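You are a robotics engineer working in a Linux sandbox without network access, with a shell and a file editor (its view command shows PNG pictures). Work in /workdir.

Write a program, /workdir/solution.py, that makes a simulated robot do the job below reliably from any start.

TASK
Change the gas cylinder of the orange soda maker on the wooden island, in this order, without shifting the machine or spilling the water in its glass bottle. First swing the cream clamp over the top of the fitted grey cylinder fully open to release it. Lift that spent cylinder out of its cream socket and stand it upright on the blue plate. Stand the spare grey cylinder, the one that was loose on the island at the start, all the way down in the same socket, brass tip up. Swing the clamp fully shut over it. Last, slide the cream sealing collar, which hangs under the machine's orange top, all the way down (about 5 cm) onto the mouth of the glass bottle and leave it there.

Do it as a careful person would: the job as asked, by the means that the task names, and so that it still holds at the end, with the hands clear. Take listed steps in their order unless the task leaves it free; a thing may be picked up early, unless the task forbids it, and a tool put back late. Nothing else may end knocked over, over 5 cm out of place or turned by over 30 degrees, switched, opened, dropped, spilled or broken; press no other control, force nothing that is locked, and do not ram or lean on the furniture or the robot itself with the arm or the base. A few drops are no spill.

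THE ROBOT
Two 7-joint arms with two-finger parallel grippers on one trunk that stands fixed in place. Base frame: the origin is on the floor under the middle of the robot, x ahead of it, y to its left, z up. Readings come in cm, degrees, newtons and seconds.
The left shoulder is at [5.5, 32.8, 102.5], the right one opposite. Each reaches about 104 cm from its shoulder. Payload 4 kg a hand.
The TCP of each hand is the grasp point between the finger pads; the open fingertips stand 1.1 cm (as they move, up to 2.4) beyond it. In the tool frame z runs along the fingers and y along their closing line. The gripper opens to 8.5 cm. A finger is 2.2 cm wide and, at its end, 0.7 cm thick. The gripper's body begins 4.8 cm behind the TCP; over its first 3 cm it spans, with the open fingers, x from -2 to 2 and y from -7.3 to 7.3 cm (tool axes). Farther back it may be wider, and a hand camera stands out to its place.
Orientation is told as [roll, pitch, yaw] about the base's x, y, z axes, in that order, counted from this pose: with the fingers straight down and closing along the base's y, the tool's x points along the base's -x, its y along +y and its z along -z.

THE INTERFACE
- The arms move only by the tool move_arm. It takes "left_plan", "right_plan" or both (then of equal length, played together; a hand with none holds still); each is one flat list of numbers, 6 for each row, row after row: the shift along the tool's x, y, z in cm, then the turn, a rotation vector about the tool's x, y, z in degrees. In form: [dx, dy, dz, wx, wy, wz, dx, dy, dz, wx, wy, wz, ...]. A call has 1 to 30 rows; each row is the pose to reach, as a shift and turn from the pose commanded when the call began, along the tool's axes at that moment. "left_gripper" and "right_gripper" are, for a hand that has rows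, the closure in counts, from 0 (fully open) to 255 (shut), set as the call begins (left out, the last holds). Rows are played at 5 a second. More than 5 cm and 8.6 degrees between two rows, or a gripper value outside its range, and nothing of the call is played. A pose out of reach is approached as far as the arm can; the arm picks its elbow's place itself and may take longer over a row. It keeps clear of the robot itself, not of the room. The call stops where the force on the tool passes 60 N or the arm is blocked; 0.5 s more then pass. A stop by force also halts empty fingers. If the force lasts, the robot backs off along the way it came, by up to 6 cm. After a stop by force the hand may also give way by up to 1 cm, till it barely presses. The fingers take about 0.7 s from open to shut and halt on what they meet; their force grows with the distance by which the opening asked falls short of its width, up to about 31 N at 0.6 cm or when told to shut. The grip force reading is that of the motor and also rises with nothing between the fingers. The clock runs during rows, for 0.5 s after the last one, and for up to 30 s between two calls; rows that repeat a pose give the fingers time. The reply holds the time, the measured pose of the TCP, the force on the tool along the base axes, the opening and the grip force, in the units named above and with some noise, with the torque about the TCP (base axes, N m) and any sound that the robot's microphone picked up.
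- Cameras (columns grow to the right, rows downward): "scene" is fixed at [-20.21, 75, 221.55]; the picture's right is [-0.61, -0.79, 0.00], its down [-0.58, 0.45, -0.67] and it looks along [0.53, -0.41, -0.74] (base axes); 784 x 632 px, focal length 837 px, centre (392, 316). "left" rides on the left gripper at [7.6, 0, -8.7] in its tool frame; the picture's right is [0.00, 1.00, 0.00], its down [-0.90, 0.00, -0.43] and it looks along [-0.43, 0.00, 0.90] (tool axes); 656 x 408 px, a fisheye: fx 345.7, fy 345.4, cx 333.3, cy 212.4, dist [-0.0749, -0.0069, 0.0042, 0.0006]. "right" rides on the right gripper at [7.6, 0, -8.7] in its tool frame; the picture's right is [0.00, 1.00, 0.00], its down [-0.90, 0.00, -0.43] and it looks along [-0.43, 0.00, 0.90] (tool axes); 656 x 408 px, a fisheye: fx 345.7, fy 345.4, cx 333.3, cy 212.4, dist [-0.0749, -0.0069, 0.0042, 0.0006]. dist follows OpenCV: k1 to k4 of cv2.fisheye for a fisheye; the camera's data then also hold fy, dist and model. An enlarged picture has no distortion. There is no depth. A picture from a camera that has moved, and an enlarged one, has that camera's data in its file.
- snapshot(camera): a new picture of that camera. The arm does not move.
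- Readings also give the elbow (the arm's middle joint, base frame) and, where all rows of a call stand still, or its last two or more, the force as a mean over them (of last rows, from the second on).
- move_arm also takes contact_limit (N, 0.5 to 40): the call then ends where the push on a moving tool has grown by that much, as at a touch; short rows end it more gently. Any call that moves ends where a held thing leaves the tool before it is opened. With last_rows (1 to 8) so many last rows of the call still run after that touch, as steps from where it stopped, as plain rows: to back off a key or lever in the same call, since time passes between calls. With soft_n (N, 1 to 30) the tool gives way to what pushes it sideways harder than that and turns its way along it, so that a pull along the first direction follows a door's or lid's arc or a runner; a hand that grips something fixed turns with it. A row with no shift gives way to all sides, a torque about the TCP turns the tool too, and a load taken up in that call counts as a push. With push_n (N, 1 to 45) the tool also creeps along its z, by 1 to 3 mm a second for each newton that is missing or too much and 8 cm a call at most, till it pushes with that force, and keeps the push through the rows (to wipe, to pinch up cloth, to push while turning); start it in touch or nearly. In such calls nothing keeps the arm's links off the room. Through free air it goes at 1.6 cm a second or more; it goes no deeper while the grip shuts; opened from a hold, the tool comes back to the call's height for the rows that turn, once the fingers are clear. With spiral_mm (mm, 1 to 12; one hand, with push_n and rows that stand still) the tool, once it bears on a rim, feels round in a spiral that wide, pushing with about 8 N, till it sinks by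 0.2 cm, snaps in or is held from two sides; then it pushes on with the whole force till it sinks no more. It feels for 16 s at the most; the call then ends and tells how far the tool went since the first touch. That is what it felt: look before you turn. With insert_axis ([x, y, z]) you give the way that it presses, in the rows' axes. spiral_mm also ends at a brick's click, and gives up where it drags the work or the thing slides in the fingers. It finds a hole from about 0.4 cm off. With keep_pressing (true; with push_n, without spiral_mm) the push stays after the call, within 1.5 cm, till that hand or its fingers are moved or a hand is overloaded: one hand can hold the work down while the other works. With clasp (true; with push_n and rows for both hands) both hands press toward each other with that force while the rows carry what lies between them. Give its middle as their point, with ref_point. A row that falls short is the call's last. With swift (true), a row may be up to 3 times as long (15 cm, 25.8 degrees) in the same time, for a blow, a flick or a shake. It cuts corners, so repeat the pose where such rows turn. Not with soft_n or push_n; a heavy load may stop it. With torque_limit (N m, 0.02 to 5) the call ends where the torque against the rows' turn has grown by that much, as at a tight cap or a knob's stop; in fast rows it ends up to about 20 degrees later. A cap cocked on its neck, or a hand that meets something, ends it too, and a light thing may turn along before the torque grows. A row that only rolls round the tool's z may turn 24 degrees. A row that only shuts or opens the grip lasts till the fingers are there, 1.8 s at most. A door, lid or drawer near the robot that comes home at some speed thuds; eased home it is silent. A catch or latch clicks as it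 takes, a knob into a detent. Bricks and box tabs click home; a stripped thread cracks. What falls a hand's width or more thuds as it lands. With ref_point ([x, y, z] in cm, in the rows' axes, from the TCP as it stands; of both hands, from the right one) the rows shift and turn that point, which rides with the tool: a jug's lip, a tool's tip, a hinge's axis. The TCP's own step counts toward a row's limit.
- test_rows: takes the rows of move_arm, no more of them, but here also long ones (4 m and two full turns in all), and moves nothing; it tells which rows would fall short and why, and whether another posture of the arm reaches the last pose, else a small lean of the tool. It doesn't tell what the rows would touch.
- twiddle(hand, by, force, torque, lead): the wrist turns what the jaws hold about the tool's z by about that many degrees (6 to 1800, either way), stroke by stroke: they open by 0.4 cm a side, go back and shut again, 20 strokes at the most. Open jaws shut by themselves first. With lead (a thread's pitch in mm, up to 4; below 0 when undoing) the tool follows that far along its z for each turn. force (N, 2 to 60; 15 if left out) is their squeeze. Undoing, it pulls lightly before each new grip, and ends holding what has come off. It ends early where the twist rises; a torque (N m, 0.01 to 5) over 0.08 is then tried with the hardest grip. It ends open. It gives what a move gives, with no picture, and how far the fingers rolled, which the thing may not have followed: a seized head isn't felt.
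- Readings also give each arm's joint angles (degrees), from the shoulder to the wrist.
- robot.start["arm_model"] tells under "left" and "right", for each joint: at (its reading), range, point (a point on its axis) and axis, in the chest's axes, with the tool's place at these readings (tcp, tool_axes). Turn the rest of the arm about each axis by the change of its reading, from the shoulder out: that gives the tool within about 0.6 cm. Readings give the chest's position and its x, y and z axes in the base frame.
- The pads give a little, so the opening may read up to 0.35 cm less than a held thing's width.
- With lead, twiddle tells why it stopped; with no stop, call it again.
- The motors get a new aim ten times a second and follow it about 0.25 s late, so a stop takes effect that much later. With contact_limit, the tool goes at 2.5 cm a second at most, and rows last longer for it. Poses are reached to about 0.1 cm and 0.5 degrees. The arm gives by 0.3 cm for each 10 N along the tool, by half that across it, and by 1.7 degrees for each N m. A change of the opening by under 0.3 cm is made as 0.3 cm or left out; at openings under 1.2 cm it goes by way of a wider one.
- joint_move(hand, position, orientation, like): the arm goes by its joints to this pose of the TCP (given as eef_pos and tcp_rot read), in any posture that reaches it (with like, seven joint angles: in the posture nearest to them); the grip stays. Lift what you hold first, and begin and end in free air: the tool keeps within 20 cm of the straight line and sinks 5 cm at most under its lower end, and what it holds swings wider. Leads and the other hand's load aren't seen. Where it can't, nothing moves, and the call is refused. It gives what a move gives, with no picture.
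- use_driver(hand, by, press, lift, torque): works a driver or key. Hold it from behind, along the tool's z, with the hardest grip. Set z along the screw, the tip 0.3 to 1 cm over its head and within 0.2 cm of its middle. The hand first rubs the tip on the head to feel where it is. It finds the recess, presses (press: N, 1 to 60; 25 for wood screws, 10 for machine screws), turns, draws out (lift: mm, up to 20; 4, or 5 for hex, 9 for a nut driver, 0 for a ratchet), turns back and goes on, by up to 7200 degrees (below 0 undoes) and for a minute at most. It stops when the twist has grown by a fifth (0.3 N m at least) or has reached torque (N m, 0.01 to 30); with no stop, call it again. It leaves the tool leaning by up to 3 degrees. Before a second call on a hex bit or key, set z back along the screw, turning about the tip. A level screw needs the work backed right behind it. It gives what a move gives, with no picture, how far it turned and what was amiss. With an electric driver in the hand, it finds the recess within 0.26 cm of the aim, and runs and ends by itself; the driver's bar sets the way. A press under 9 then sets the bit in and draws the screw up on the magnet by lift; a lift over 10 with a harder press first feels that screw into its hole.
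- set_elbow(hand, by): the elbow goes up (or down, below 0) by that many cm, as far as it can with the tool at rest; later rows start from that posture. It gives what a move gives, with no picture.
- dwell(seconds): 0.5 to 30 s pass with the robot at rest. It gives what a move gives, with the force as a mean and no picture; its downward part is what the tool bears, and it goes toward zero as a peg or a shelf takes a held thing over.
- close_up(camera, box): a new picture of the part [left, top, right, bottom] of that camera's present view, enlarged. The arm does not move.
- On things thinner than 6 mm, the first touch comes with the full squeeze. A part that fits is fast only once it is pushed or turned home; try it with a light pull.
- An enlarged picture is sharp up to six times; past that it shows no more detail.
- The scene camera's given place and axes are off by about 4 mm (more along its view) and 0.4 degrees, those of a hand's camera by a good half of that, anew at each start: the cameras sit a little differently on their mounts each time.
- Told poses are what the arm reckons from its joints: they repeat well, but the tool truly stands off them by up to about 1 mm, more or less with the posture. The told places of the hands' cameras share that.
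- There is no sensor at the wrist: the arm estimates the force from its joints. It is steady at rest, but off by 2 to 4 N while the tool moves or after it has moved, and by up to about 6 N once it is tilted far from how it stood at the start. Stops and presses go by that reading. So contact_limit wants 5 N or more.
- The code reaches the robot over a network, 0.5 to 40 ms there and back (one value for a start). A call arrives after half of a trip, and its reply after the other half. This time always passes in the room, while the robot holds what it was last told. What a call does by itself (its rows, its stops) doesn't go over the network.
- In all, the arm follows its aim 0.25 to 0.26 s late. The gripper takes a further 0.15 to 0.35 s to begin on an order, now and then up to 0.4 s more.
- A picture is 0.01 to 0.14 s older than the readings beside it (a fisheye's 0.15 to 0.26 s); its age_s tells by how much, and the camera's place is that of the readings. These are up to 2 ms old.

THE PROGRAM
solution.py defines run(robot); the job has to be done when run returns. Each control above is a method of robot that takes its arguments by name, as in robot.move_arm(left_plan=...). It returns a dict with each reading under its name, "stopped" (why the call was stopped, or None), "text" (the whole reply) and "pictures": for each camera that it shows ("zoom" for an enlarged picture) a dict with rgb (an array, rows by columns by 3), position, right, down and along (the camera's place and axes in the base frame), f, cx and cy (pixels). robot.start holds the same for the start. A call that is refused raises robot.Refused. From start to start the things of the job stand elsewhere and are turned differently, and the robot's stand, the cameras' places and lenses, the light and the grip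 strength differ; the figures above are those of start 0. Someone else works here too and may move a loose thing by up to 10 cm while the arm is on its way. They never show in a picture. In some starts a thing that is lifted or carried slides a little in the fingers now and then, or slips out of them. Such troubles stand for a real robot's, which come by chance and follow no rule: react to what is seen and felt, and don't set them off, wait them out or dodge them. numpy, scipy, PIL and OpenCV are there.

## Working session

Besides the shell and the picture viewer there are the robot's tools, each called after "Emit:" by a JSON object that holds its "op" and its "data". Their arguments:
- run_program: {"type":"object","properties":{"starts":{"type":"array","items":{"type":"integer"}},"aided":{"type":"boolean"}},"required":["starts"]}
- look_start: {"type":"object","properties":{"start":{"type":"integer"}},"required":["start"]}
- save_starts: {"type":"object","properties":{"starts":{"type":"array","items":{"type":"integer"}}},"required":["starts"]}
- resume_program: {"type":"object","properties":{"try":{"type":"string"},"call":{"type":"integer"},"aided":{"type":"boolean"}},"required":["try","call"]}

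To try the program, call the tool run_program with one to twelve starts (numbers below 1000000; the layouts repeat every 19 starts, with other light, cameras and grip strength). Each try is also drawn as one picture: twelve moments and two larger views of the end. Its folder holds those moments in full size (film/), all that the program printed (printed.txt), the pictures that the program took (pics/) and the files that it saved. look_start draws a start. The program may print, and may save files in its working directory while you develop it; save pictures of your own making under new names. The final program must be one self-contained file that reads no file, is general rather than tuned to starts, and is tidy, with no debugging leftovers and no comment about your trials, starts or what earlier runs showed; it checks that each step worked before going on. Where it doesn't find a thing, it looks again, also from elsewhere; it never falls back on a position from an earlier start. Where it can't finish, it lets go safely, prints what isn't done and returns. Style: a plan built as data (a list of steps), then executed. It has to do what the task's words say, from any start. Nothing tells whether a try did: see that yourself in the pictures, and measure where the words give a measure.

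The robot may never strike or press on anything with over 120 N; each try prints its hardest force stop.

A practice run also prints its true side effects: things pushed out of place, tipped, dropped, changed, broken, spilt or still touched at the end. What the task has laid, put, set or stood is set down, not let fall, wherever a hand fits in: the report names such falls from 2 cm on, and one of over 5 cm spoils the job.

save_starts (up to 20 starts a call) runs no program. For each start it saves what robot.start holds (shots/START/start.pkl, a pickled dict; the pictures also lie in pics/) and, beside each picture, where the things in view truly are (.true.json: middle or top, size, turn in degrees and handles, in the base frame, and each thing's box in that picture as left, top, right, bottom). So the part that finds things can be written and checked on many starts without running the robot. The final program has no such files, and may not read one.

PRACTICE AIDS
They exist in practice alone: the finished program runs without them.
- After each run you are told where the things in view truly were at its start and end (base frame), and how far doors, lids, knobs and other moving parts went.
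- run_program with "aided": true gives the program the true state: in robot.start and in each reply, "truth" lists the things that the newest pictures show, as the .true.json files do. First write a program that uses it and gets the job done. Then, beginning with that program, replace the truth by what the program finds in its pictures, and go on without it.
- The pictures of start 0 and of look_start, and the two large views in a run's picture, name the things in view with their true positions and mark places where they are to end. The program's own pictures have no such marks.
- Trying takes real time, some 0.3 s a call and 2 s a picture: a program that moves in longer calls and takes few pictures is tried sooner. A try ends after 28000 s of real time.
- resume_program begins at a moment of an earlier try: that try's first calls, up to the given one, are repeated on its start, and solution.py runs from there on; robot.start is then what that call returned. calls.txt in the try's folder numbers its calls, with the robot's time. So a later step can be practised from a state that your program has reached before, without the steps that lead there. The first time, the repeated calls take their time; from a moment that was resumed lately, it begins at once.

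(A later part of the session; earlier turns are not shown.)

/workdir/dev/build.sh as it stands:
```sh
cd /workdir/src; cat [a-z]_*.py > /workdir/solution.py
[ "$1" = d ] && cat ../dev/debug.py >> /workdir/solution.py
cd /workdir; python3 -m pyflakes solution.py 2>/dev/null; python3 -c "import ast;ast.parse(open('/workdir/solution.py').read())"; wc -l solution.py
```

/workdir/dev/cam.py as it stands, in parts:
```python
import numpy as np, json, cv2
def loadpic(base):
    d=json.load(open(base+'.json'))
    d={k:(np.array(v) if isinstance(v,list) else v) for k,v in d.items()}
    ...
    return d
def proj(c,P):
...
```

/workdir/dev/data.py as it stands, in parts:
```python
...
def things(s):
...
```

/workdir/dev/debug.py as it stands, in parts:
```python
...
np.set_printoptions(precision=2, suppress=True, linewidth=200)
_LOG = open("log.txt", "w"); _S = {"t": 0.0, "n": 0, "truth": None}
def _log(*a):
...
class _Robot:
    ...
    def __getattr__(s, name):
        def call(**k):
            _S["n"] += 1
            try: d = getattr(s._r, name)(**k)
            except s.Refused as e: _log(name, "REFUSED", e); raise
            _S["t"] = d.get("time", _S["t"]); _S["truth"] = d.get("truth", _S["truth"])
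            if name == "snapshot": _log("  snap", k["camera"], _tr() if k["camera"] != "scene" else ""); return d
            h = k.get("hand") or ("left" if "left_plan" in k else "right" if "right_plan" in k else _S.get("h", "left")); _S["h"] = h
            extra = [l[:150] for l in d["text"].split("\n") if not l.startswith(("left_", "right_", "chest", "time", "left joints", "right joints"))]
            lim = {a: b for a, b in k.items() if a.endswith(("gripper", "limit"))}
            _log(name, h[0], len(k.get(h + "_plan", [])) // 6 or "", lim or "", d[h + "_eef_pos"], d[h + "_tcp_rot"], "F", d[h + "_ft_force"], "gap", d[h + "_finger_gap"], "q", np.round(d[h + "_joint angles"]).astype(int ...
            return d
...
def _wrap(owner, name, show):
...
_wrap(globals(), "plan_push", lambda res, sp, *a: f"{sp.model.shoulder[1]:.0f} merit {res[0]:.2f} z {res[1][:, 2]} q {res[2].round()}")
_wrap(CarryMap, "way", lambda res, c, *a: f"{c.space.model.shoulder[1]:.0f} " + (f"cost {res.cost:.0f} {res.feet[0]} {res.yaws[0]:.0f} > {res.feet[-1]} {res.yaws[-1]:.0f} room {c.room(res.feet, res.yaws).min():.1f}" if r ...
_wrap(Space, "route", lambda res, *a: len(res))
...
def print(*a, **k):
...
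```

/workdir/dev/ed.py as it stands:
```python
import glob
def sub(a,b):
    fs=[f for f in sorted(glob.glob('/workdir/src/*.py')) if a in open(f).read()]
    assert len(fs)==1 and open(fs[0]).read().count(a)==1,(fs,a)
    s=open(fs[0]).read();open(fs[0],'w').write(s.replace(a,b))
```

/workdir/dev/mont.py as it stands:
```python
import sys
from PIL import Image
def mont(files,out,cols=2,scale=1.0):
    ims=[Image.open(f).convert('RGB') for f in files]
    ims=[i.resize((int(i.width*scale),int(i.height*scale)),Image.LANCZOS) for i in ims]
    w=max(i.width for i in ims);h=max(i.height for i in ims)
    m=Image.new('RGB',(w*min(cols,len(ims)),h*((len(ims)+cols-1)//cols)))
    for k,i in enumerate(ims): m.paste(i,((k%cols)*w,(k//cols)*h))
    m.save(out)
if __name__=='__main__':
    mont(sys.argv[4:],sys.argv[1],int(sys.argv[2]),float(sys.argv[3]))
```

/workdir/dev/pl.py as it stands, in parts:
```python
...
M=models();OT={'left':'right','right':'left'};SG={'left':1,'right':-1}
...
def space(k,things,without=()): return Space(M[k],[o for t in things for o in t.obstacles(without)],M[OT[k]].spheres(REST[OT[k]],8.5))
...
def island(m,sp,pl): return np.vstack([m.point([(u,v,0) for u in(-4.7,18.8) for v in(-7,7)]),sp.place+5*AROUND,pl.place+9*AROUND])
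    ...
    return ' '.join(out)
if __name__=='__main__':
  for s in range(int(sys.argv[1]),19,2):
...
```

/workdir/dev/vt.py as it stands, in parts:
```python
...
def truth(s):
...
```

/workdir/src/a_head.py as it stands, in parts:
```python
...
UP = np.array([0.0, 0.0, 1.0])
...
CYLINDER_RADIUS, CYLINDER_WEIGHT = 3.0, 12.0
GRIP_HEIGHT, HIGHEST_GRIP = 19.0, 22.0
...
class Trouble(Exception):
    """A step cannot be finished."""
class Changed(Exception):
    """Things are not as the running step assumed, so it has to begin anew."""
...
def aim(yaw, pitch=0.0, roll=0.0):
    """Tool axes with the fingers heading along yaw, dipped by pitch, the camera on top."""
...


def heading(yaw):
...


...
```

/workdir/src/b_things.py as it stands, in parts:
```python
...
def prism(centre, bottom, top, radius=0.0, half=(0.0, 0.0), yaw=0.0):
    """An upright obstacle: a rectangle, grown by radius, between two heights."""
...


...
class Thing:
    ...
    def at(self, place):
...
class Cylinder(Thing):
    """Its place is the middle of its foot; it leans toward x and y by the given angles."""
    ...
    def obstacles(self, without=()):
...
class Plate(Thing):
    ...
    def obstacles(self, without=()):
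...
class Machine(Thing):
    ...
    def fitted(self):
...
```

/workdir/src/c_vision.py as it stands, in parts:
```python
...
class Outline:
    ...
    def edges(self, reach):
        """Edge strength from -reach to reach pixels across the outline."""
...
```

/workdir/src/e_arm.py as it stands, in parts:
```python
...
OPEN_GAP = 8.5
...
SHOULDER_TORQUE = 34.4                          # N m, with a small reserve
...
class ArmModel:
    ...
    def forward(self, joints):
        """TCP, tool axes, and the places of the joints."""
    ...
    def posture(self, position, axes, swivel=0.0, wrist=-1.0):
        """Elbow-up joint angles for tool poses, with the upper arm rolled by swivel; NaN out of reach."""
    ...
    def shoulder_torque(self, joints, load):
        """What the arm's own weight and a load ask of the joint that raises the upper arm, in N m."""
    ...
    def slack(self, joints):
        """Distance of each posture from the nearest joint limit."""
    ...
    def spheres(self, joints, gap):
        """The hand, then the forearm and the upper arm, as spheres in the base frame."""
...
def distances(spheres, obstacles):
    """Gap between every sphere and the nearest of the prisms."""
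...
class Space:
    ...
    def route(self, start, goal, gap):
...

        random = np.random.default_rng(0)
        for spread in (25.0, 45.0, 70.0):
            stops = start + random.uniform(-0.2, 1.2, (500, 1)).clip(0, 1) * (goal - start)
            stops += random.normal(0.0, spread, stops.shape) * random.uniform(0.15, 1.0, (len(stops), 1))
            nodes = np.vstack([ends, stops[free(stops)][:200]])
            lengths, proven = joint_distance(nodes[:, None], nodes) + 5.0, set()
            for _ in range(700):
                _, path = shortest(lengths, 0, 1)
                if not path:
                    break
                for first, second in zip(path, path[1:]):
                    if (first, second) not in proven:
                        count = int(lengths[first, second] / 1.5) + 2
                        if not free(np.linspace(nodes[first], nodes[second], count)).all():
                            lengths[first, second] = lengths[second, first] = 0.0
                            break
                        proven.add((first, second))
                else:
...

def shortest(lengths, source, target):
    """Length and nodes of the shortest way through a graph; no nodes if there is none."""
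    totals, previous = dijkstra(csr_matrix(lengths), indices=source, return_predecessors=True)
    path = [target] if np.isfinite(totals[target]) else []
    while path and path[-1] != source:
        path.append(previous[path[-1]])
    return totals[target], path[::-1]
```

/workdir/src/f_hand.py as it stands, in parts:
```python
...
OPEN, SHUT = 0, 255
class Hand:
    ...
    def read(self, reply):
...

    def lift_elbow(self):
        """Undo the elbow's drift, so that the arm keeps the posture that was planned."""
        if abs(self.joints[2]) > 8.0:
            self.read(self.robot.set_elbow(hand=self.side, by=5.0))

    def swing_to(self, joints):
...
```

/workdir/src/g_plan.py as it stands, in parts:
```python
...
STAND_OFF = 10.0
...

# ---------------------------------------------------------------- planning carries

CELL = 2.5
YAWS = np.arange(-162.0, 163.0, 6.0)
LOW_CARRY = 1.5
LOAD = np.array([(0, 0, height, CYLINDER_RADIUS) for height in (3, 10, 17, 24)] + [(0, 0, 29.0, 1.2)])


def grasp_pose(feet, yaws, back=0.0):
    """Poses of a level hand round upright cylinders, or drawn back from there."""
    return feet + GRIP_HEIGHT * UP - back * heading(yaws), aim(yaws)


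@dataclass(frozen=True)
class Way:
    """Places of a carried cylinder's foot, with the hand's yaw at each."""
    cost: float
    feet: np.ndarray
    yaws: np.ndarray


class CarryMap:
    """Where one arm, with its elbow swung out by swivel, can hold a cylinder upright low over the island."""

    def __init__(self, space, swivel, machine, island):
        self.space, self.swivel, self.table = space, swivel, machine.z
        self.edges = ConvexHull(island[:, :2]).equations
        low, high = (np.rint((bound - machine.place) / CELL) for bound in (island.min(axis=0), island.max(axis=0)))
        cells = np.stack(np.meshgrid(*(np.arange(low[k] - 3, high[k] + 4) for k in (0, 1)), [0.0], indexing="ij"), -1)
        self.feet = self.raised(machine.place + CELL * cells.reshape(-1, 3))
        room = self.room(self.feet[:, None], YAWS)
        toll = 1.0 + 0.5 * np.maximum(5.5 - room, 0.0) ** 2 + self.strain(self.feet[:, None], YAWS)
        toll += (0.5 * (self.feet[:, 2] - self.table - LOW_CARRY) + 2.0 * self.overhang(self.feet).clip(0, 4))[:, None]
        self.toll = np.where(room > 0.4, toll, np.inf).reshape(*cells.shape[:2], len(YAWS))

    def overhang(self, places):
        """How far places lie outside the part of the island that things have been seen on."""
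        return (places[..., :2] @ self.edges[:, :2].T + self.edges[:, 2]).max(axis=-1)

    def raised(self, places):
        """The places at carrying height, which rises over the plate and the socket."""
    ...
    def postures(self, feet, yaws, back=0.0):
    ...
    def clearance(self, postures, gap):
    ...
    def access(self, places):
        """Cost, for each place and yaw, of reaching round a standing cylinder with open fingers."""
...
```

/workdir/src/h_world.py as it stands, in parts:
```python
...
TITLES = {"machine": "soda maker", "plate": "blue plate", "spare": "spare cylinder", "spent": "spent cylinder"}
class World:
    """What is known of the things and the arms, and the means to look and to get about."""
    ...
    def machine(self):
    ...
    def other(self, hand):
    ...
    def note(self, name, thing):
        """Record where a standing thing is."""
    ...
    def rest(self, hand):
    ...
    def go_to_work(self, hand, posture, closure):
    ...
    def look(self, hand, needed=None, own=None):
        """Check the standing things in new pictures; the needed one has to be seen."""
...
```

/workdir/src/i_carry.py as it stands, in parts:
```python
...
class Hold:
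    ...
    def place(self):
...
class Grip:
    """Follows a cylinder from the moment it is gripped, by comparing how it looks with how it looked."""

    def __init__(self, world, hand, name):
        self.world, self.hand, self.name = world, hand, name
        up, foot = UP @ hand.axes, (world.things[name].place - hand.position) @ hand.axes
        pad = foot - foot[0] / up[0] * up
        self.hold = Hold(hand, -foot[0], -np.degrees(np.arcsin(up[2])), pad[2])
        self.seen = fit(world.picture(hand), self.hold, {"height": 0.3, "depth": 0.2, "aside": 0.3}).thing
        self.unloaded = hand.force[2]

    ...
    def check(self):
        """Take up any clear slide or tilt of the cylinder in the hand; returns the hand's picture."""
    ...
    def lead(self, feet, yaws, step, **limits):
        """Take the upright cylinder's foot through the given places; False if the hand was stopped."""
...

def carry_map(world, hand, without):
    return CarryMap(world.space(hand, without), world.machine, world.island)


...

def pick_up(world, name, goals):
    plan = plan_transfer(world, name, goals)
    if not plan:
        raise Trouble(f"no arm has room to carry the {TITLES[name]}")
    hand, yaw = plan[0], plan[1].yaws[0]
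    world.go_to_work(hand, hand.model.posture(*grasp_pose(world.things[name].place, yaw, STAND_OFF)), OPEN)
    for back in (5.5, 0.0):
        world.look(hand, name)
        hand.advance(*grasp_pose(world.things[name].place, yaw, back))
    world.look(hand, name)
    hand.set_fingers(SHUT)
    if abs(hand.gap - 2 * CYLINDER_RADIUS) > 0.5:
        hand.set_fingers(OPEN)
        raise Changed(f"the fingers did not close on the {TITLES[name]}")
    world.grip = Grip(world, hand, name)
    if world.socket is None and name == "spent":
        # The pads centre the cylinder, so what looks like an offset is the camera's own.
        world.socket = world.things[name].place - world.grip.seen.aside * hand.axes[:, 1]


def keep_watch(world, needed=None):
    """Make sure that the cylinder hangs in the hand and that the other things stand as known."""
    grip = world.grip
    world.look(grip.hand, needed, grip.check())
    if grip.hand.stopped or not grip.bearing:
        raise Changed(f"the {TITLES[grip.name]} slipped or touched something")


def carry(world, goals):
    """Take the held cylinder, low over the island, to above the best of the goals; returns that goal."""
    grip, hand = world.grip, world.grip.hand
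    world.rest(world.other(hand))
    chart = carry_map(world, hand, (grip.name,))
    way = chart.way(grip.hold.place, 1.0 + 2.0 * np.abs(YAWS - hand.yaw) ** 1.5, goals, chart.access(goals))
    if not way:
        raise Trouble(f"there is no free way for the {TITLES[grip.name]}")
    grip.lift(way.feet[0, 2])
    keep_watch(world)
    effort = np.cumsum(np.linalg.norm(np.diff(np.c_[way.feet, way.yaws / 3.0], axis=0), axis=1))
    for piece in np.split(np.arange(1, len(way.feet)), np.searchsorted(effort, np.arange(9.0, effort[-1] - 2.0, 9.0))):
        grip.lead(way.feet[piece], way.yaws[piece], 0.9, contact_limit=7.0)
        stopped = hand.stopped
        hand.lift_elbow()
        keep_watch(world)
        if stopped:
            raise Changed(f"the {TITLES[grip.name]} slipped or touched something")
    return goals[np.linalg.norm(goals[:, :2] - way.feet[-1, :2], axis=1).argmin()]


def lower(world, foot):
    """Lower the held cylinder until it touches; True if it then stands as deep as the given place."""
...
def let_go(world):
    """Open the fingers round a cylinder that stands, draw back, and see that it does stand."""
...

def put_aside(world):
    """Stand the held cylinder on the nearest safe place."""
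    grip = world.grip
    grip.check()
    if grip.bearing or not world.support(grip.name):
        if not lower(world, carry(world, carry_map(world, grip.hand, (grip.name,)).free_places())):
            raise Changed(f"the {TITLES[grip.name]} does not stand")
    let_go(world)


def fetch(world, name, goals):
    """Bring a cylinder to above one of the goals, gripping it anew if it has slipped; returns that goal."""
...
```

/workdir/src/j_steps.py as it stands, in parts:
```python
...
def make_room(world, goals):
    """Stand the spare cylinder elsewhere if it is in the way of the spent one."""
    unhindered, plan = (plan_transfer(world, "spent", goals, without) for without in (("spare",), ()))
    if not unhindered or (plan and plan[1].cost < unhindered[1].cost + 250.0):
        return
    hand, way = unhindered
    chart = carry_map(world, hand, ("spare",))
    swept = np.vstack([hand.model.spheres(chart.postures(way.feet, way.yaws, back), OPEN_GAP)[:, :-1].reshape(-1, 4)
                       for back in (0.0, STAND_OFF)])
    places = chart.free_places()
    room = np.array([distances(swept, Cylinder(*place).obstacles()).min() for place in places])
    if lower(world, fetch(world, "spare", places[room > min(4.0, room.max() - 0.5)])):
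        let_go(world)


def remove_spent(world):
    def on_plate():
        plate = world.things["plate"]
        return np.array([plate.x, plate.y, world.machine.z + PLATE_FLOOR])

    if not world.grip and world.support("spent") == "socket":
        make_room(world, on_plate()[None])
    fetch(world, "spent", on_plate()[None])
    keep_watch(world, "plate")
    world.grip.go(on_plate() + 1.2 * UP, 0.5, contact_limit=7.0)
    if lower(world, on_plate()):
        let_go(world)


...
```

```bash
cd /workdir/dev; cat > t4.py <<'E'
from pl import *
def acc(m,things,isl,a,tag):
    for k in M:
      for sw in (-75,-60,-45,-25,0,25,45,60,75,90):
        c=CarryMap(space(k,things),sw,m,isl);ac=c.access(a[None])[0]
        room=np.min([c.clearance(c.postures(a[None,None], YAWS, back), OPEN_GAP) for back in np.linspace(0,STAND_OFF,4)],axis=0)[0]
        tq=M[k].shoulder_torque(c.postures(a[None,None],YAWS),12)[0]
        ok=room>0.4
        if ok.any(): print(tag,k,sw,' '.join(f"{y:.0f}:{t:.1f}/{r:.1f}" for y,t,r in zip(YAWS[ok][::2],tq[ok][::2],room[ok][::2])))
s=int(sys.argv[1])
m,sp,pl=truth(s);mo=replace(m,clamp=100);on=Cylinder(pl.x,pl.y,91.5);isl=island(m,sp,pl)
if s==9:
    acc(m,[mo,sp,pl],isl,m.fitted.place,'socket');acc(m,[mo,sp,pl],isl,on.place,'plate')
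else:
    acc(m,[mo,on,pl],isl,m.fitted.place,'socket');acc(m,[mo,on,pl],isl,sp.place,'spare')
E
python3 t4.py 9 | cut -c1-200; python3 t4.py 17 | cut -c1-200; python3 mont.py ../v/a.png 2 1.0 ../shots/9/pics/000_scene.png ../shots/17/pics/000_scene.png
```

```text
socket right -25 66:30.1/0.6
socket right 0 66:28.9/0.6 78:30.8/1.7 90:32.9/0.6
socket right 25 66:26.7/0.6 78:29.0/1.7 90:31.7/1.5
socket right 45 66:24.7/0.6 78:27.5/1.7 90:30.7/1.5
socket right 60 66:23.4/0.6 78:26.5/1.7 90:30.1/1.5
socket right 75 66:22.7/0.6 78:26.0/1.7 90:29.8/1.5
socket right 90 66:22.7/0.6 78:25.9/0.6
plate left -75 -66:36.2/4.4 -54:32.6/7.8 -42:30.5/8.7 -30:29.7/9.0 -18:30.1/9.2 -6:31.4/9.2 6:33.2/9.0 18:35.3/5.3 30:37.3/2.9 42:39.3/2.7
plate left -60 -66:36.4/6.6 -54:33.2/9.1 -42:31.2/9.7 -30:30.4/10.1 -18:30.8/10.4 -6:31.9/10.4 6:33.6/10.2 18:35.4/7.6 30:37.4/4.8 42:39.2/3.8
plate left -45 -66:36.9/6.6 -54:34.0/9.7 -42:32.3/10.4 -30:31.6/10.9 -18:31.8/11.0 -6:32.8/11.0 6:34.2/11.0 18:35.7/10.1 30:37.4/7.1 42:39.1/4.8
plate left -25 -66:37.6/6.6 -54:35.4/10.3 -42:34.0/11.0 -30:33.3/11.0 -18:33.4/11.0 -6:33.9/11.0 6:34.8/11.0 18:36.0/11.0 30:37.3/10.5 42:38.8/4.8
plate left 0 -66:38.4/6.6 -54:36.8/10.5 -42:35.6/11.0 -30:34.8/11.0 -18:34.4/11.0 -6:34.4/11.0 6:34.7/11.0 18:35.4/11.0 30:36.6/10.7 42:38.1/4.8
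plate left 25 -66:39.0/6.6 -54:37.6/10.0 -42:36.2/11.0 -30:35.0/11.0 -18:34.1/11.0 -6:33.4/11.0 6:33.3/11.0 18:33.8/11.0 30:35.0/10.5 42:37.1/4.8
plate left 45 -66:39.3/5.4 -54:37.7/6.7 -42:36.1/9.5 -30:34.4/10.9 -18:33.0/11.0 -6:32.0/11.0 6:31.6/11.0 18:32.1/10.6 30:33.6/9.9 42:36.2/4.8
plate left 60 -66:39.5/4.0 -54:37.7/4.4 -42:35.8/7.0 -30:33.9/10.1 -18:32.2/10.4 -6:30.9/10.4 6:30.4/10.2 18:31.0/9.8 30:32.7/9.2 42:35.7/4.8
plate left 75 -66:39.6/3.0 -54:37.7/2.6 -42:35.6/4.7 -30:33.6/8.6 -18:31.7/9.2 -6:30.3/9.2 6:29.7/9.0 18:30.3/8.7 30:32.1/8.3 42:35.4/4.8
plate left 90 -66:39.6/2.6 -54:37.8/1.6 -42:35.7/3.2 -30:33.6/6.8 -18:31.7/7.7 -6:30.3/7.7 6:29.6/7.6 18:30.2/3.5
plate right -75 0:41.2/3.1 12:39.3/7.9 24:38.9/8.1 36:39.6/8.1 48:41.0/1.3
plate right -60 0:41.3/3.8 12:39.6/8.6 24:39.3/8.9 36:39.9/8.4 48:41.1/1.3
plate right -45 0:41.6/3.8 12:40.1/9.1 24:39.8/9.5 36:40.3/8.4 48:41.3/1.3
plate right -25 0:42.0/3.8 12:40.9/9.6 24:40.6/10.0 36:40.9/8.4 48:41.6/1.3
plate right 0 0:42.5/3.8 12:41.6/9.8 24:41.1/10.3 36:41.1/8.4 48:41.4/1.3
plate right 25 0:42.8/3.8 12:41.8/9.6 24:41.0/8.4 36:40.6/5.8
plate right 45 0:43.0/3.8 12:41.7/7.0 24:40.6/3.5 36:39.9/1.2
plate right 60 0:43.0/3.8 12:41.6/3.3
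plate right 75 0:43.1/3.8
plate right 90 0:43.1/3.8
socket left -45 36:33.3/0.5 48:35.1/1.0 60:36.9/1.0
socket left -25 36:33.2/0.5 48:34.8/1.6 60:36.5/1.7
socket left 0 36:32.1/0.5 48:33.8/1.6 60:35.8/1.7
socket left 25 36:30.1/0.5 48:32.2/1.6 60:34.9/1.7
socket left 45 36:28.2/0.5 48:30.8/1.6 60:34.2/1.7
socket left 60 36:27.0/0.5 48:29.9/1.6 60:33.7/1.7
socket left 75 36:26.3/0.5 48:29.4/1.6 60:33.5/1.7
socket right -75 36:35.0/0.5 48:36.4/1.6 60:38.3/1.7 72:40.2/2.3
socket right -60 36:35.5/0.5 48:36.8/1.6 60:38.4/1.7 72:40.2/2.3
socket right -45 36:36.2/0.5 48:37.3/1.6 60:38.7/1.7 72:40.2/2.3
socket right -25 36:37.2/0.5 48:37.9/1.6 60:38.9/1.7 72:40.1/2.3
socket right 0 36:37.8/0.5 48:38.0/1.6 60:38.5/1.7 72:39.5/2.3
socket right 25 36:37.2/0.5 48:37.0/1.6 60:37.4/1.7 72:38.5/2.3
socket right 45 36:36.3/0.5 48:35.8/1.6 60:36.1/1.7 72:37.5/2.3
socket right 60 36:35.5/0.5 48:34.9/1.6 60:35.3/1.7 72:36.9/2.3
socket right 75 36:35.1/0.5 48:34.4/1.6 60:34.8/1.7 72:36.6/2.3
socket right 90 36:35.1/0.5 48:34.3/1.6 60:34.7/1.7
spare left -75 -30:34.0/1.8 -18:35.5/8.6 -6:37.3/8.4 6:39.3/6.2 18:41.1/4.4
spare left -60 -42:33.8/1.2 -30:34.5/6.7 -18:35.8/9.7 -6:37.5/9.3 6:39.4/7.9 18:41.0/4.4
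spare left -45 -60:35.5/1.0 -48:34.8/4.9 -36:34.9/9.7 -24:35.8/10.6 -12:37.1/10.3 0:38.6/9.8 12:40.2/8.8
spare left -25 -60:36.8/3.4 -48:36.2/10.7 -36:36.2/11.2 -24:36.7/11.2 -12:37.6/10.9 0:38.7/10.4 12:40.0/9.4
spare left 0 -60:38.2/3.4 -48:37.4/10.7 -36:37.0/11.5 -24:37.0/11.5 -12:37.4/11.2 0:38.2/10.6 12:39.4/9.4
spare left 25 -60:38.7/3.4 -48:37.5/10.7 -36:36.7/11.2 -24:36.2/11.2 -12:36.2/10.9 0:36.9/10.4 12:38.4/9.4
spare left 45 -60:38.6/3.4 -48:37.1/10.3 -36:35.8/10.6 -24:34.9/10.6 -12:34.8/10.3 0:35.6/8.9 12:37.5/8.9
spare left 60 -60:38.4/3.4 -48:36.6/9.6 -36:35.1/9.8 -24:34.0/9.8 -12:33.8/7.4 0:34.7/6.4 12:36.9/8.1
spare left 75 -60:38.3/3.4 -48:36.3/8.5 -36:34.6/8.7 -24:33.4/8.7 -12:33.2/5.7 0:34.2/4.6 12:36.6/5.3
spare left 90 -60:38.3/3.4 -48:36.3/7.3 -36:34.6/7.4 -24:33.4/7.4 -12:33.1/4.9 0:34.1/1.2
spare right -75 -48:36.2/3.6 -36:32.0/6.4 -24:29.2/7.3 -12:27.6/6.7 0:27.3/9.2 12:28.1/9.0 24:29.7/9.3 36:31.7/6.4 48:33.8/2.6 60:35.8/0.4
spare right -60 -48:36.3/3.6 -36:32.5/8.9 -24:29.9/9.3 -12:28.4/8.5 0:28.1/10.5 12:28.8/9.0 24:30.2/9.3 36:32.0/8.9 48:33.9/5.2 60:35.9/2.6 72:37.8/1.6
spare right -45 -48:36.6/3.6 -36:33.3/9.5 -24:31.0/10.4 -12:29.7/11.0 0:29.4/10.3 12:29.9/9.0 24:31.1/9.3 36:32.6/11.2 48:34.2/8.0 60:35.9/5.1 72:37.7/3.4
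spare right -25 -48:37.2/3.6 -36:34.6/10.1 -24:32.7/11.0 -12:31.6/11.5 0:31.2/10.9 12:31.5/9.0 24:32.2/9.3 36:33.2/11.9 48:34.4/11.4 60:35.8/8.7 72:37.4/6.2
spare right 0 -48:37.8/3.6 -36:36.0/10.3 -24:34.5/11.3 -12:33.4/11.9 0:32.8/10.9 12:32.5/9.0 24:32.5/9.3 36:32.9/11.9 48:33.7/11.7 60:34.9/11.0 72:36.5/9.9
spare right 25 -48:38.4/3.6 -36:36.9/6.9 -24:35.3/9.6 -12:34.0/11.6 0:32.8/10.9 12:31.9/9.0 24:31.3/9.3 36:31.3/11.9 48:31.9/11.4 60:33.2/10.7 72:35.3/9.7
spare right 45 -48:38.7/3.6 -36:37.1/3.8 -24:35.4/6.0 -12:33.7/9.0 0:32.1/10.9 12:30.7/9.0 24:29.7/9.3 36:29.3/11.2 48:30.0/10.8 60:31.6/10.1 72:34.2/9.2
spare right 60 -48:38.8/3.1 -36:37.2/1.7 -24:35.3/3.3 -12:33.3/6.2 0:31.4/10.4 12:29.7/9.0 24:28.5/9.3 36:28.1/10.4 48:28.7/10.0 60:30.6/9.4 72:33.5/8.6
spare right 75 -48:38.9/2.5 -24:35.2/0.9 -12:33.1/3.6 0:31.0/8.0 12:29.2/9.0 24:27.8/9.3 36:27.3/9.2 48:28.0/8.8 60:29.9/8.4 72:33.1/5.4
spare right 90 -48:39.0/2.3 -6:32.1/3.6 6:30.1/7.7 18:28.4/7.8 30:27.3/7.7 42:27.3/7.5
```

View /workdir/v/a.png

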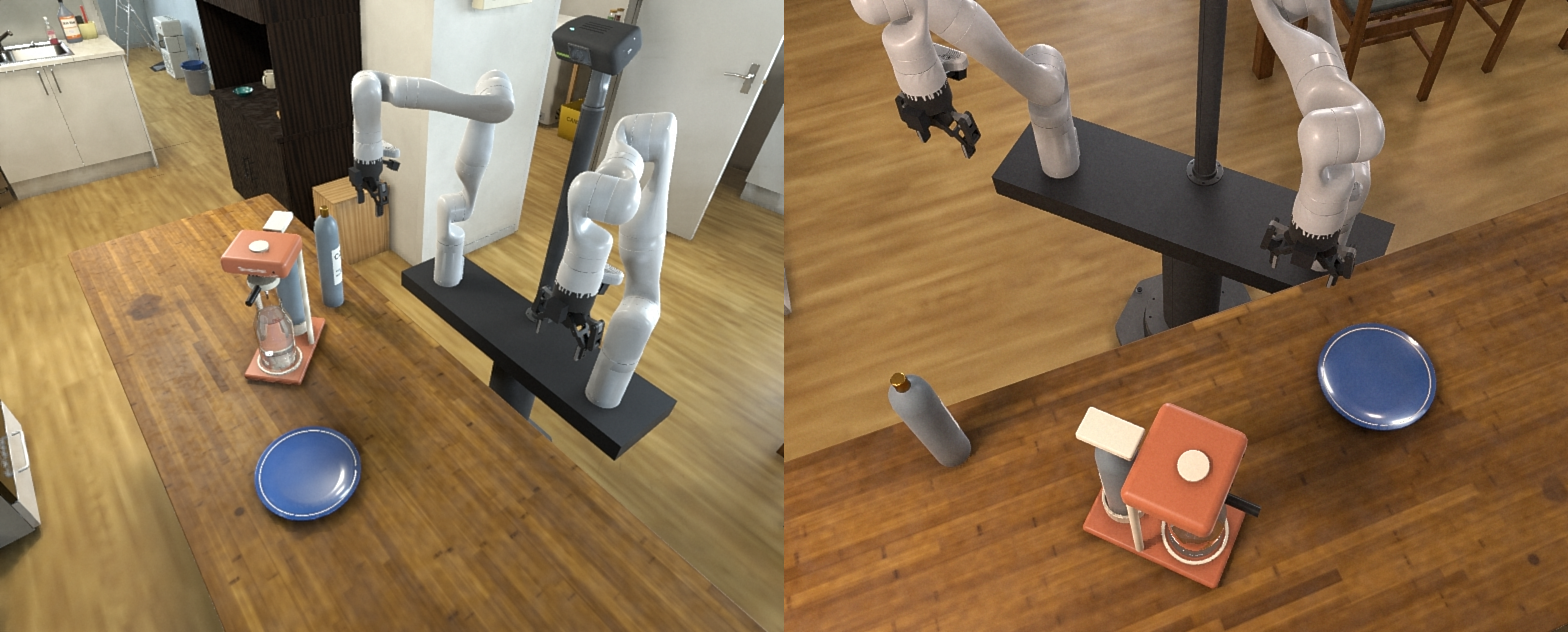

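```bash
cd /workdir/dev; cp -r ../src /tmp/src_bak1; cat > /tmp/e1.py <<'E'
import sys;sys.path.insert(0,'/workdir/dev')
from ed import sub
import re
p='/workdir/src/g_plan.py';s=open(p).read()
i=s.index('# ---------------------------------------------------------------- planning carries')
s=s[:i]+'''# ---------------------------------------------------------------- planning carries

CELL = 2.5
YAWS = np.arange(-162.0, 163.0, 6.0)
SWIVELS = (30.0, 55.0, -30.0)
LOW_CARRY = 1.5
LOAD = np.array([(0, 0, height, CYLINDER_RADIUS) for height in (3, 10, 17, 24)] + [(0, 0, 29.0, 1.2)])
EASY_WAY, EXTRA_GRIP = 300.0, 120.0     # costs, in cm of free carrying


def grasp_pose(feet, yaws, back=0.0):
    """Poses of a level hand round upright cylinders, or drawn back from there."""
    return feet + GRIP_HEIGHT * UP - back * heading(yaws), aim(yaws)


@dataclass(frozen=True)
class Way:
    """Places of a carried cylinder's foot with the hand's yaw at each, and where it is then to stand."""
    cost: float
    chart: "CarryMap" = None
    feet: np.ndarray = None
    yaws: np.ndarray = None
    goal: np.ndarray = None
    final: bool = True      # or else the cylinder is to be gripped anew at the goal


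class CarryMap:
    """Where one arm, with its elbow swung out by swivel, can hold a cylinder upright low over the island."""

    def __init__(self, world, hand, swivel, without):
        self.hand, self.swivel, self.table = hand, swivel, world.machine.z
        self.space = world.space(hand, without)
        self.edges = ConvexHull(world.island[:, :2]).equations
        low, high = (np.rint((bound(world.island, axis=0) - world.machine.place) / CELL) for bound in (np.min, np.max))
        cells = np.stack(np.meshgrid(*(np.arange(low[k] - 3, high[k] + 4) for k in (0, 1)), [0.0], indexing="ij"), -1)
        self.feet = self.raised(world.machine.place + CELL * cells.reshape(-1, 3))
        room = self.room(self.feet[:, None], YAWS)
        toll = 1.0 + 0.5 * np.maximum(5.5 - room, 0.0) ** 2 + self.strain(self.feet[:, None], YAWS)
        toll += (0.5 * (self.feet[:, 2] - self.table - LOW_CARRY) + 2.0 * self.overhang(self.feet).clip(0, 4))[:, None]
        self.toll = np.where(room > 0.4, toll, np.inf).reshape(*cells.shape[:2], len(YAWS))

    def overhang(self, places):
        """How far places lie outside the part of the island that things have been seen on."""
        return (places[..., :2] @ self.edges[:, :2].T + self.edges[:, 2]).max(axis=-1)

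    def raised(self, places):
        """The places at carrying height, which rises over the plate and the socket."""
        heights = np.full(len(places), self.table + LOW_CARRY)
        for shape in self.space.obstacles:
            if shape[-1] < self.table + 10.0:
                gap = distances(np.c_[places[:, :2], np.tile([shape[-1], CYLINDER_RADIUS], (len(places), 1))], [shape])
                heights = np.maximum(heights, shape[-1] + 1.0 - 1.3 * np.maximum(gap - 2.5, 0.0))
        return np.c_[places[:, :2], heights]

    def postures(self, feet, yaws, back=0.0):
        return self.hand.model.posture(*grasp_pose(feet, yaws, back), self.swivel)

    def clearance(self, postures, gap):
        room = np.full(postures.shape[:-1], -9.0)
        usable = self.hand.model.slack(postures) > 0.0
        room[usable] = self.space.clearance(postures[usable], gap)
        return room

    def strain(self, feet, yaws):
        """Cost of a nearly straight elbow or wrist, and of a reach at which the shoulder can hardly lift the load."""
        postures = self.postures(feet, yaws)
        straight = 0.002 * (np.maximum([60.0, 30.0] - np.abs(postures[..., [3, 5]]), 0.0) ** 2).sum(axis=-1)
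        reserve = SHOULDER_TORQUE - self.hand.model.shoulder_torque(postures, CYLINDER_WEIGHT)
        return np.where(reserve > 0.0, straight + np.maximum(2.0 - reserve, 0.0) ** 2, np.inf)

    def room(self, feet, yaws):
        tall = [shape for shape in self.space.obstacles if shape[-1] >= self.table + 10.0]
        tall.append(prism(self.hand.model.shoulder, 0.0, 140.0, 8.0))
        load = distances(np.concatenate([feet, 0.0 * feet[..., :1]], axis=-1)[..., None, :] + LOAD, tall).min(axis=-1)
        return np.minimum(self.clearance(self.postures(feet, yaws), 2 * CYLINDER_RADIUS), load)

    def access(self, places):
        """Cost, for each place and yaw, of reaching round a standing cylinder with open fingers."""
        room = np.min([self.clearance(self.postures(places[:, None], YAWS, back), OPEN_GAP)
                       for back in np.linspace(0.0, STAND_OFF, 4)], axis=0)
        cost = 1.0 + 12.0 * np.maximum(3.5 - room, 0.0) ** 2 + 8.0 * self.strain(places[:, None], YAWS)
        return np.where(room > 0.4, cost, np.inf)

    def free_places(self):
        """Places on the island where a cylinder may stand for a while."""
        places = self.feet[self.overhang(self.feet) < -1.0] * [1, 1, 0] + self.table * UP
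        return places[distances(np.c_[places + UP, 0.0 * places[:, 0]], self.space.obstacles) > 7.0]

    def nodes(self, places):
        nearest = np.linalg.norm(places[:, None, :2] - self.feet[:, :2], axis=-1).argmin(axis=1)
        return nearest[:, None] * len(YAWS) + np.arange(len(YAWS))

    def spread(self, starts, start_costs):
        """Least cost of getting to each node from any of the starts, and the node before it on that way."""
        index = np.arange(self.toll.size).reshape(self.toll.shape)
        links = [(np.full(start_costs.shape, index.size), self.nodes(starts), start_costs)]
        for step in filter(any, itertools.product((-1, 0, 1), repeat=3)):
            first = tuple(slice(max(-move, 0), size - max(move, 0)) for move, size in zip(step, index.shape))
            second = tuple(slice(max(move, 0), size - max(-move, 0)) for move, size in zip(step, index.shape))
            length = np.linalg.norm(np.multiply(step, [CELL, CELL, 1.5]))
            links.append((index[first], index[second], length * self.toll[second]))
        tails, heads, costs = (np.concatenate([link[k].ravel() for link in links]) for k in range(3))
        real = np.isfinite(costs)
        graph = csr_matrix((costs[real], (tails[real], heads[real])), (index.size + 1, index.size + 1))
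        return dijkstra(graph, indices=index.size, return_predecessors=True)

    def costs(self, places, goals):
        """Least cost of taking a cylinder from each of the places to one of the goals."""
        return (self.spread(goals, self.access(goals))[0][self.nodes(places)] + self.access(places)).min(axis=1)

    def way(self, start, yaw, goals, onward=0.0):
        """The cheapest way to one of the goals, beginning at the given yaw or, with None, at any that has access."""
        totals, previous = self.spread(start[None], self.access(start[None]) if yaw is None
                                       else 1.0 + 2.0 * np.abs(YAWS - yaw) ** 1.5)
        ends = (totals[self.nodes(goals)] + self.access(goals)).T + onward
        turn_index, goal_index = np.unravel_index(ends.argmin(), ends.shape)
        if not np.isfinite(ends.min()):
            return Way(np.inf)
        cells, turns = np.divmod(trace(previous, self.nodes(goals)[goal_index, turn_index])[1:], len(YAWS))
        coarse = np.c_[self.feet[cells, :2], YAWS[turns]]
        coarse = np.vstack([[*start[:2], coarse[0, 2]], coarse[1:-1], [*goals[goal_index, :2], coarse[-1, 2]]])
        dense = ndimage.zoom(coarse, (3, 1), order=1, mode="nearest")
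        padded = np.pad(dense, ((16, 16), (0, 0)), "reflect", reflect_type="odd")
        for blur in (4.0, 2.0, 0.5):
            smooth = ndimage.gaussian_filter1d(padded, blur, axis=0)[16:-16]
            feet, yaws = self.raised(smooth), smooth[:, 2]
            if self.room(feet, yaws).min() > min(self.room(self.raised(dense), dense[:, 2]).min() - 0.2, 2.0):
                break
        return Way(ends.min(), self, feet, yaws, goals[goal_index])


def plan_transfer(world, name, goals, without=()):
    """The easiest way for a cylinder to one of the goals, or else to a free place from which that is easier."""
    def every_chart():
        return [CarryMap(world, hand, swivel, (name, *without)) for hand in world.hands for swivel in SWIVELS]

    def cheapest(ways):
        return min(ways, key=lambda way: way.cost)

    grip, start = world.grip, world.things[name].place
    charts = [CarryMap(world, grip.hand, grip.swivel, (name,))] if grip else every_chart()
    yaw = grip.hand.yaw if grip else None
    direct = cheapest(chart.way(start, yaw, goals) for chart in charts)
    places = charts[0].free_places()
    if direct.cost < EASY_WAY or not len(places):
        return direct
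    onward = EXTRA_GRIP + np.min([chart.costs(places, goals) for chart in (every_chart() if grip else charts)], axis=0)
    return cheapest([direct] + [replace(chart.way(start, yaw, places, onward), final=False) for chart in charts])
'''
open(p,'w').write(s)

sub('''def shortest(lengths, source, target):
    """Length and nodes of the shortest way through a graph; no nodes if there is none."""
    totals, previous = dijkstra(csr_matrix(lengths), indices=source, return_predecessors=True)
    path = [target] if np.isfinite(totals[target]) else []
    while path and path[-1] != source:
        path.append(previous[path[-1]])
    return totals[target], path[::-1]
''','''def trace(previous, node):
    """The nodes of a shortest way through a graph, given its last one and each node's predecessor."""
    path = [node]
    while previous[path[-1]] >= 0:
        path.append(previous[path[-1]])
    return path[::-1]
''')
sub('''                _, path = shortest(lengths, 0, 1)
                if not path:
''','''                path = trace(dijkstra(csr_matrix(lengths), indices=0, return_predecessors=True)[1], 1)
                if len(path) < 2:
''')
sub('''    def lift_elbow(self):
        """Undo the elbow's drift, so that the arm keeps the posture that was planned."""
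        if abs(self.joints[2]) > 8.0:
            self.read(self.robot.set_elbow(hand=self.side, by=5.0))
''','''    def hold_elbow(self, swivel):
        """Undo the elbow's drift, so that the arm keeps the posture that was planned."""
        postures = np.array([self.posture, self.model.posture(self.position, self.axes, swivel)])
        if abs(postures[1, 2] - postures[0, 2]) > 4.0:
            elbows = self.model.forward(postures)[2][:, 3]
            self.read(self.robot.set_elbow(hand=self.side, by=float(elbows[1, 2] - elbows[0, 2])))
''')
sub('''    def __init__(self, world, hand, name):
        self.world, self.hand, self.name = world, hand, name
''','''    def __init__(self, world, hand, name, swivel):
        self.world, self.hand, self.name, self.swivel = world, hand, name, swivel
''')
p='/workdir/src/i_carry.py';s=open(p).read()
i=s.index('def carry_map(');j=s.index('    for back in (5.5, 0.0):')
s=s[:i]+'''def way_for(world, name, goals):
    way = plan_transfer(world, name, goals)
    if not way.chart:
        raise Trouble(f"there is no free way for the {TITLES[name]}")
    return way


def pick_up(world, name, way):
    hand, yaw = way.chart.hand, way.yaws[0]
    world.go_to_work(hand, way.chart.postures(world.things[name].place, yaw, STAND_OFF), OPEN)
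'''+s[j:]
open(p,'w').write(s)
sub("Grip(world, hand, name)","Grip(world, hand, name, way.chart.swivel)")
sub('''def carry(world, goals):
    """Take the held cylinder, low over the island, to above the best of the goals; returns that goal."""
    grip, hand = world.grip, world.grip.hand
    world.rest(world.other(hand))
    chart = carry_map(world, hand, (grip.name,))
    way = chart.way(grip.hold.place, 1.0 + 2.0 * np.abs(YAWS - hand.yaw) ** 1.5, goals, chart.access(goals))
    if not way:
        raise Trouble(f"there is no free way for the {TITLES[grip.name]}")
    grip.lift''','''def carry(world, way):
    """Take the held cylinder along a way, in short stretches with a look after each."""
    grip, hand = world.grip, world.grip.hand
    world.rest(world.other(hand))
    grip.lift''')
sub('''        grip.lead(way.feet[piece], way.yaws[piece], 0.9, contact_limit=7.0)
        stopped = hand.stopped
        hand.lift_elbow()
        keep_watch(world)
        if stopped:
            raise Changed(f"the {TITLES[grip.name]} slipped or touched something")
    return goals[np.linalg.norm(goals[:, :2] - way.feet[-1, :2], axis=1).argmin()]
''','''        hand.hold_elbow(grip.swivel)
        grip.lead(way.feet[piece], way.yaws[piece], 0.9, contact_limit=7.0)
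        keep_watch(world)
''')
sub('''    world.look(grip.hand, needed, grip.check())
    if grip.hand.stopped or not grip.bearing:''','''    stopped = grip.hand.stopped
    world.look(grip.hand, needed, grip.check())
    if stopped or not grip.bearing:''')
sub('''        if not lower(world, carry(world, carry_map(world, grip.hand, (grip.name,)).free_places())):
            raise Changed(f"the {TITLES[grip.name]} does not stand")
    let_go(world)
''','''        way = way_for(world, grip.name, CarryMap(world, grip.hand, grip.swivel, (grip.name,)).free_places())
        carry(world, way)
        set_down(world, way.goal)
    else:
        let_go(world)
''')
sub('''def put_aside(world):''','''def set_down(world, foot):
    if not lower(world, foot):
        raise Changed(f"the {TITLES[world.grip.name]} does not stand")
    let_go(world)


def put_aside(world):''')
sub('''        pick_up(world, name, goals)
    return carry(world, goals)
''','''        pick_up(world, name, way_for(world, name, goals))
    way = way_for(world, name, goals)
    carry(world, way)
    if way.final:
        return way.goal
    set_down(world, way.goal)
    return fetch(world, name, goals)
''')
sub('''    unhindered, plan = (plan_transfer(world, "spent", goals, without) for without in (("spare",), ()))
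    if not unhindered or (plan and plan[1].cost < unhindered[1].cost + 250.0):
        return
    hand, way = unhindered
    chart = carry_map(world, hand, ("spare",))
    swept = np.vstack([hand.model.spheres(chart.postures(way.feet, way.yaws, back), OPEN_GAP)[:, :-1].reshape(-1, 4)
                       for back in (0.0, STAND_OFF)])
    places = chart.free_places()
    room = np.array([distances(swept, Cylinder(*place).obstacles()).min() for place in places])
    if lower(world, fetch(world, "spare", places[room > min(4.0, room.max() - 0.5)])):
        let_go(world)
''','''    hindered = plan_transfer(world, "spent", goals).cost
    if hindered < EASY_WAY:
        return
    way = plan_transfer(world, "spent", goals, ("spare",))
    if way.cost + 2.0 * EXTRA_GRIP < hindered:
        postures = np.vstack([way.chart.postures(way.feet, way.yaws, back) for back in (0.0, STAND_OFF)])
        swept = way.chart.hand.model.spheres(postures, OPEN_GAP)[:, :-1]
        places = way.chart.free_places()
        room = np.array([distances(swept, Cylinder(*place).obstacles()).min() for place in places])
        set_down(world, fetch(world, "spare", places[room > min(4.0, room.max() - 0.5)]))
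''')
sub('''    if lower(world, on_plate()):
        let_go(world)
''','''    set_down(world, on_plate())
''')
E
python3 /tmp/e1.py; sh build.sh
cat > fw.py <<'E'
from vt import *
class FR:
    class Refused(Exception): pass
    def __init__(s,k): s.start=start(k)
def world(s,spare=None,plate=None):
    m,sp,pl=truth(s);w=World(FR(s));w.note('machine',replace(m,clamp=100));w.things['spent']=m.fitted
    w.note('plate',pl);w.note('spare',sp)
    if spare is not None: w.note('spare',sp.at(sp.place+np.r_[spare,0]))
    if plate is not None: w.note('plate',pl.at(pl.place+np.r_[plate,0]))
    return w
def show(w):
    if not w.chart: return 'NONE'
    c=w.chart
    return f"{c.hand.side[0]}{c.swivel:.0f}:{w.cost:.0f}({w.yaws[0]:.0f}>{w.yaws[-1]:.0f} r{c.room(w.feet,w.yaws).min():.1f} t{c.hand.model.shoulder_torque(c.postures(w.feet,w.yaws),12).max():.1f})"+('' if w.final else f' via {w.goal[:2].round()}')
def do(w,name,goals,out):
    for _ in range(4):
        way=plan_transfer(w,name,goals);out.append(show(way))
        if not way.chart: return
        w.note(name,Cylinder(*way.goal))
        if way.final: return way.goal
def sim(w):
    out=[]
    S.fetch=lambda w,name,goals:(out.append('[park'),do(w,name,goals,out),out.append(f'{w.things[name].place[:2].round()}]'));S.set_down=lambda *a:None
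    pl=w.things['plate'].place+.5*UP
    S.make_room(w,pl[None]);out.append('out');do(w,'spent',pl[None],out);out.append('| in');do(w,'spare',w.machine.fitted.place[None],out)
    return ' '.join(out)
if __name__=='__main__':
    for s in range(int(sys.argv[1]),19,2):
        t=time.time();print(s,sim(world(s)),round(time.time()-t),flush=True)
E
export OMP_NUM_THREADS=1; (python3 fw.py 0 > /tmp/t0.txt 2>&1 & python3 fw.py 1 > /tmp/t1.txt 2>&1; wait; cat /tmp/t0.txt /tmp/t1.txt | sort -n)
```

```text
1568 solution.py
0 out l55:143(48>90 r1.2 t31.3) | in l55:132(30>48 r1.2 t31.8) 11
1 out r55:136(78>84 r1.2 t33.5) | in r55:106(72>72 r1.2 t32.5) 18
2 out r30:117(36>66 r1.2 t28.8) | in r30:99(42>42 r1.2 t19.2) 15
3 out l30:215(36>78 r1.2 t23.3) | in l30:99(60>78 r1.2 t31.5) 10
4 out l-30:213(-6>18 r1.2 t33.1) | in r30:87(48>48 r1.2 t14.3) 11
5 out l30:241(36>126 r1.2 t20.0) | in l55:91(66>84 r1.2 t28.5) 14
6 out r30:107(48>72 r1.2 t17.4) | in r30:96(42>42 r1.2 t23.8) 11
7 out l30:155(54>96 r1.2 t20.5) | in r55:86(84>84 r1.2 t32.5) 13
8 out r30:107(36>66 r1.2 t25.8) | in r30:95(42>42 r1.2 t19.3) 13
9 [park l-30:26(-48>-48 r4.6 t30.7) [ 62. -10.]] out r30:459(48>48 r1.2 t22.8) via [ 54. -25.] l-30:282(-24>-24 r3.0 t32.6) | in r30:110(-6>48 r1.2 t24.7) 25
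10 out r55:140(60>60 r1.2 t32.1) | in r55:115(66>66 r1.2 t32.8) 14
11 [park l30:39(-18>-18 r5.3 t28.8) [70. 40.]] out l55:173(42>66 r1.2 t33.0) | in l55:185(36>42 r1.2 t33.0) 19
12 out l30:186(60>78 r1.2 t31.1) | in r55:81(78>90 r1.2 t31.3) 15
13 out l55:223(36>42 r1.2 t31.2) | in l55:151(30>42 r1.2 t32.5) 9
14 out l30:149(48>120 r1.2 t19.5) | in l55:79(66>90 r1.2 t27.9) 11
15 out l55:166(54>72 r1.2 t32.0) | in l55:127(30>48 r1.2 t32.4) 13
16 out r55:137(90>66 r1.2 t30.7) | in r55:88(72>90 r1.2 t32.3) 15
17 out l30:156(48>84 r1.2 t31.7) | in l55:163(-18>48 r1.2 t34.0) 13
18 out l55:122(72>96 r1.2 t29.5) | in l55:116(24>72 r1.2 t31.4) 13
```

```bash
cd /workdir/dev; python3 - <<'E'
s=open('debug.py').read()
s=s.replace('''            _S["n"] += 1
''','''            _S["n"] += 1
            if _S["n"] > _LIMIT: raise RuntimeError("call limit")
''').replace('_LOG = open(','_LIMIT = 900\n_LOG = open(')
i=s.index('_wrap(CarryMap, "way"');j=s.index('\n',i)
s=s[:i]+'''_wrap(globals(), "plan_transfer", lambda w, *a: f"{a[1]} {w.chart.hand.side} sw {w.chart.swivel} cost {w.cost:.0f} {w.feet[0]} {w.yaws[0]:.0f} > {w.feet[-1]} {w.yaws[-1]:.0f} room {w.chart.room(w.feet, w.yaws).min():.1f} tq {w.chart.hand.model.shoulder_torque(w.chart.postures(w.feet, w.yaws), 12).max():.1f} final {w.final}" if w.chart else "None")'''+s[j:]
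s=s.replace('if a.endswith(("gripper", "limit"))','if a.endswith(("gripper", "limit", "by"))')
open('debug.py','w').write(s)
E
sh build.sh d
```

```text
1633 solution.py
```

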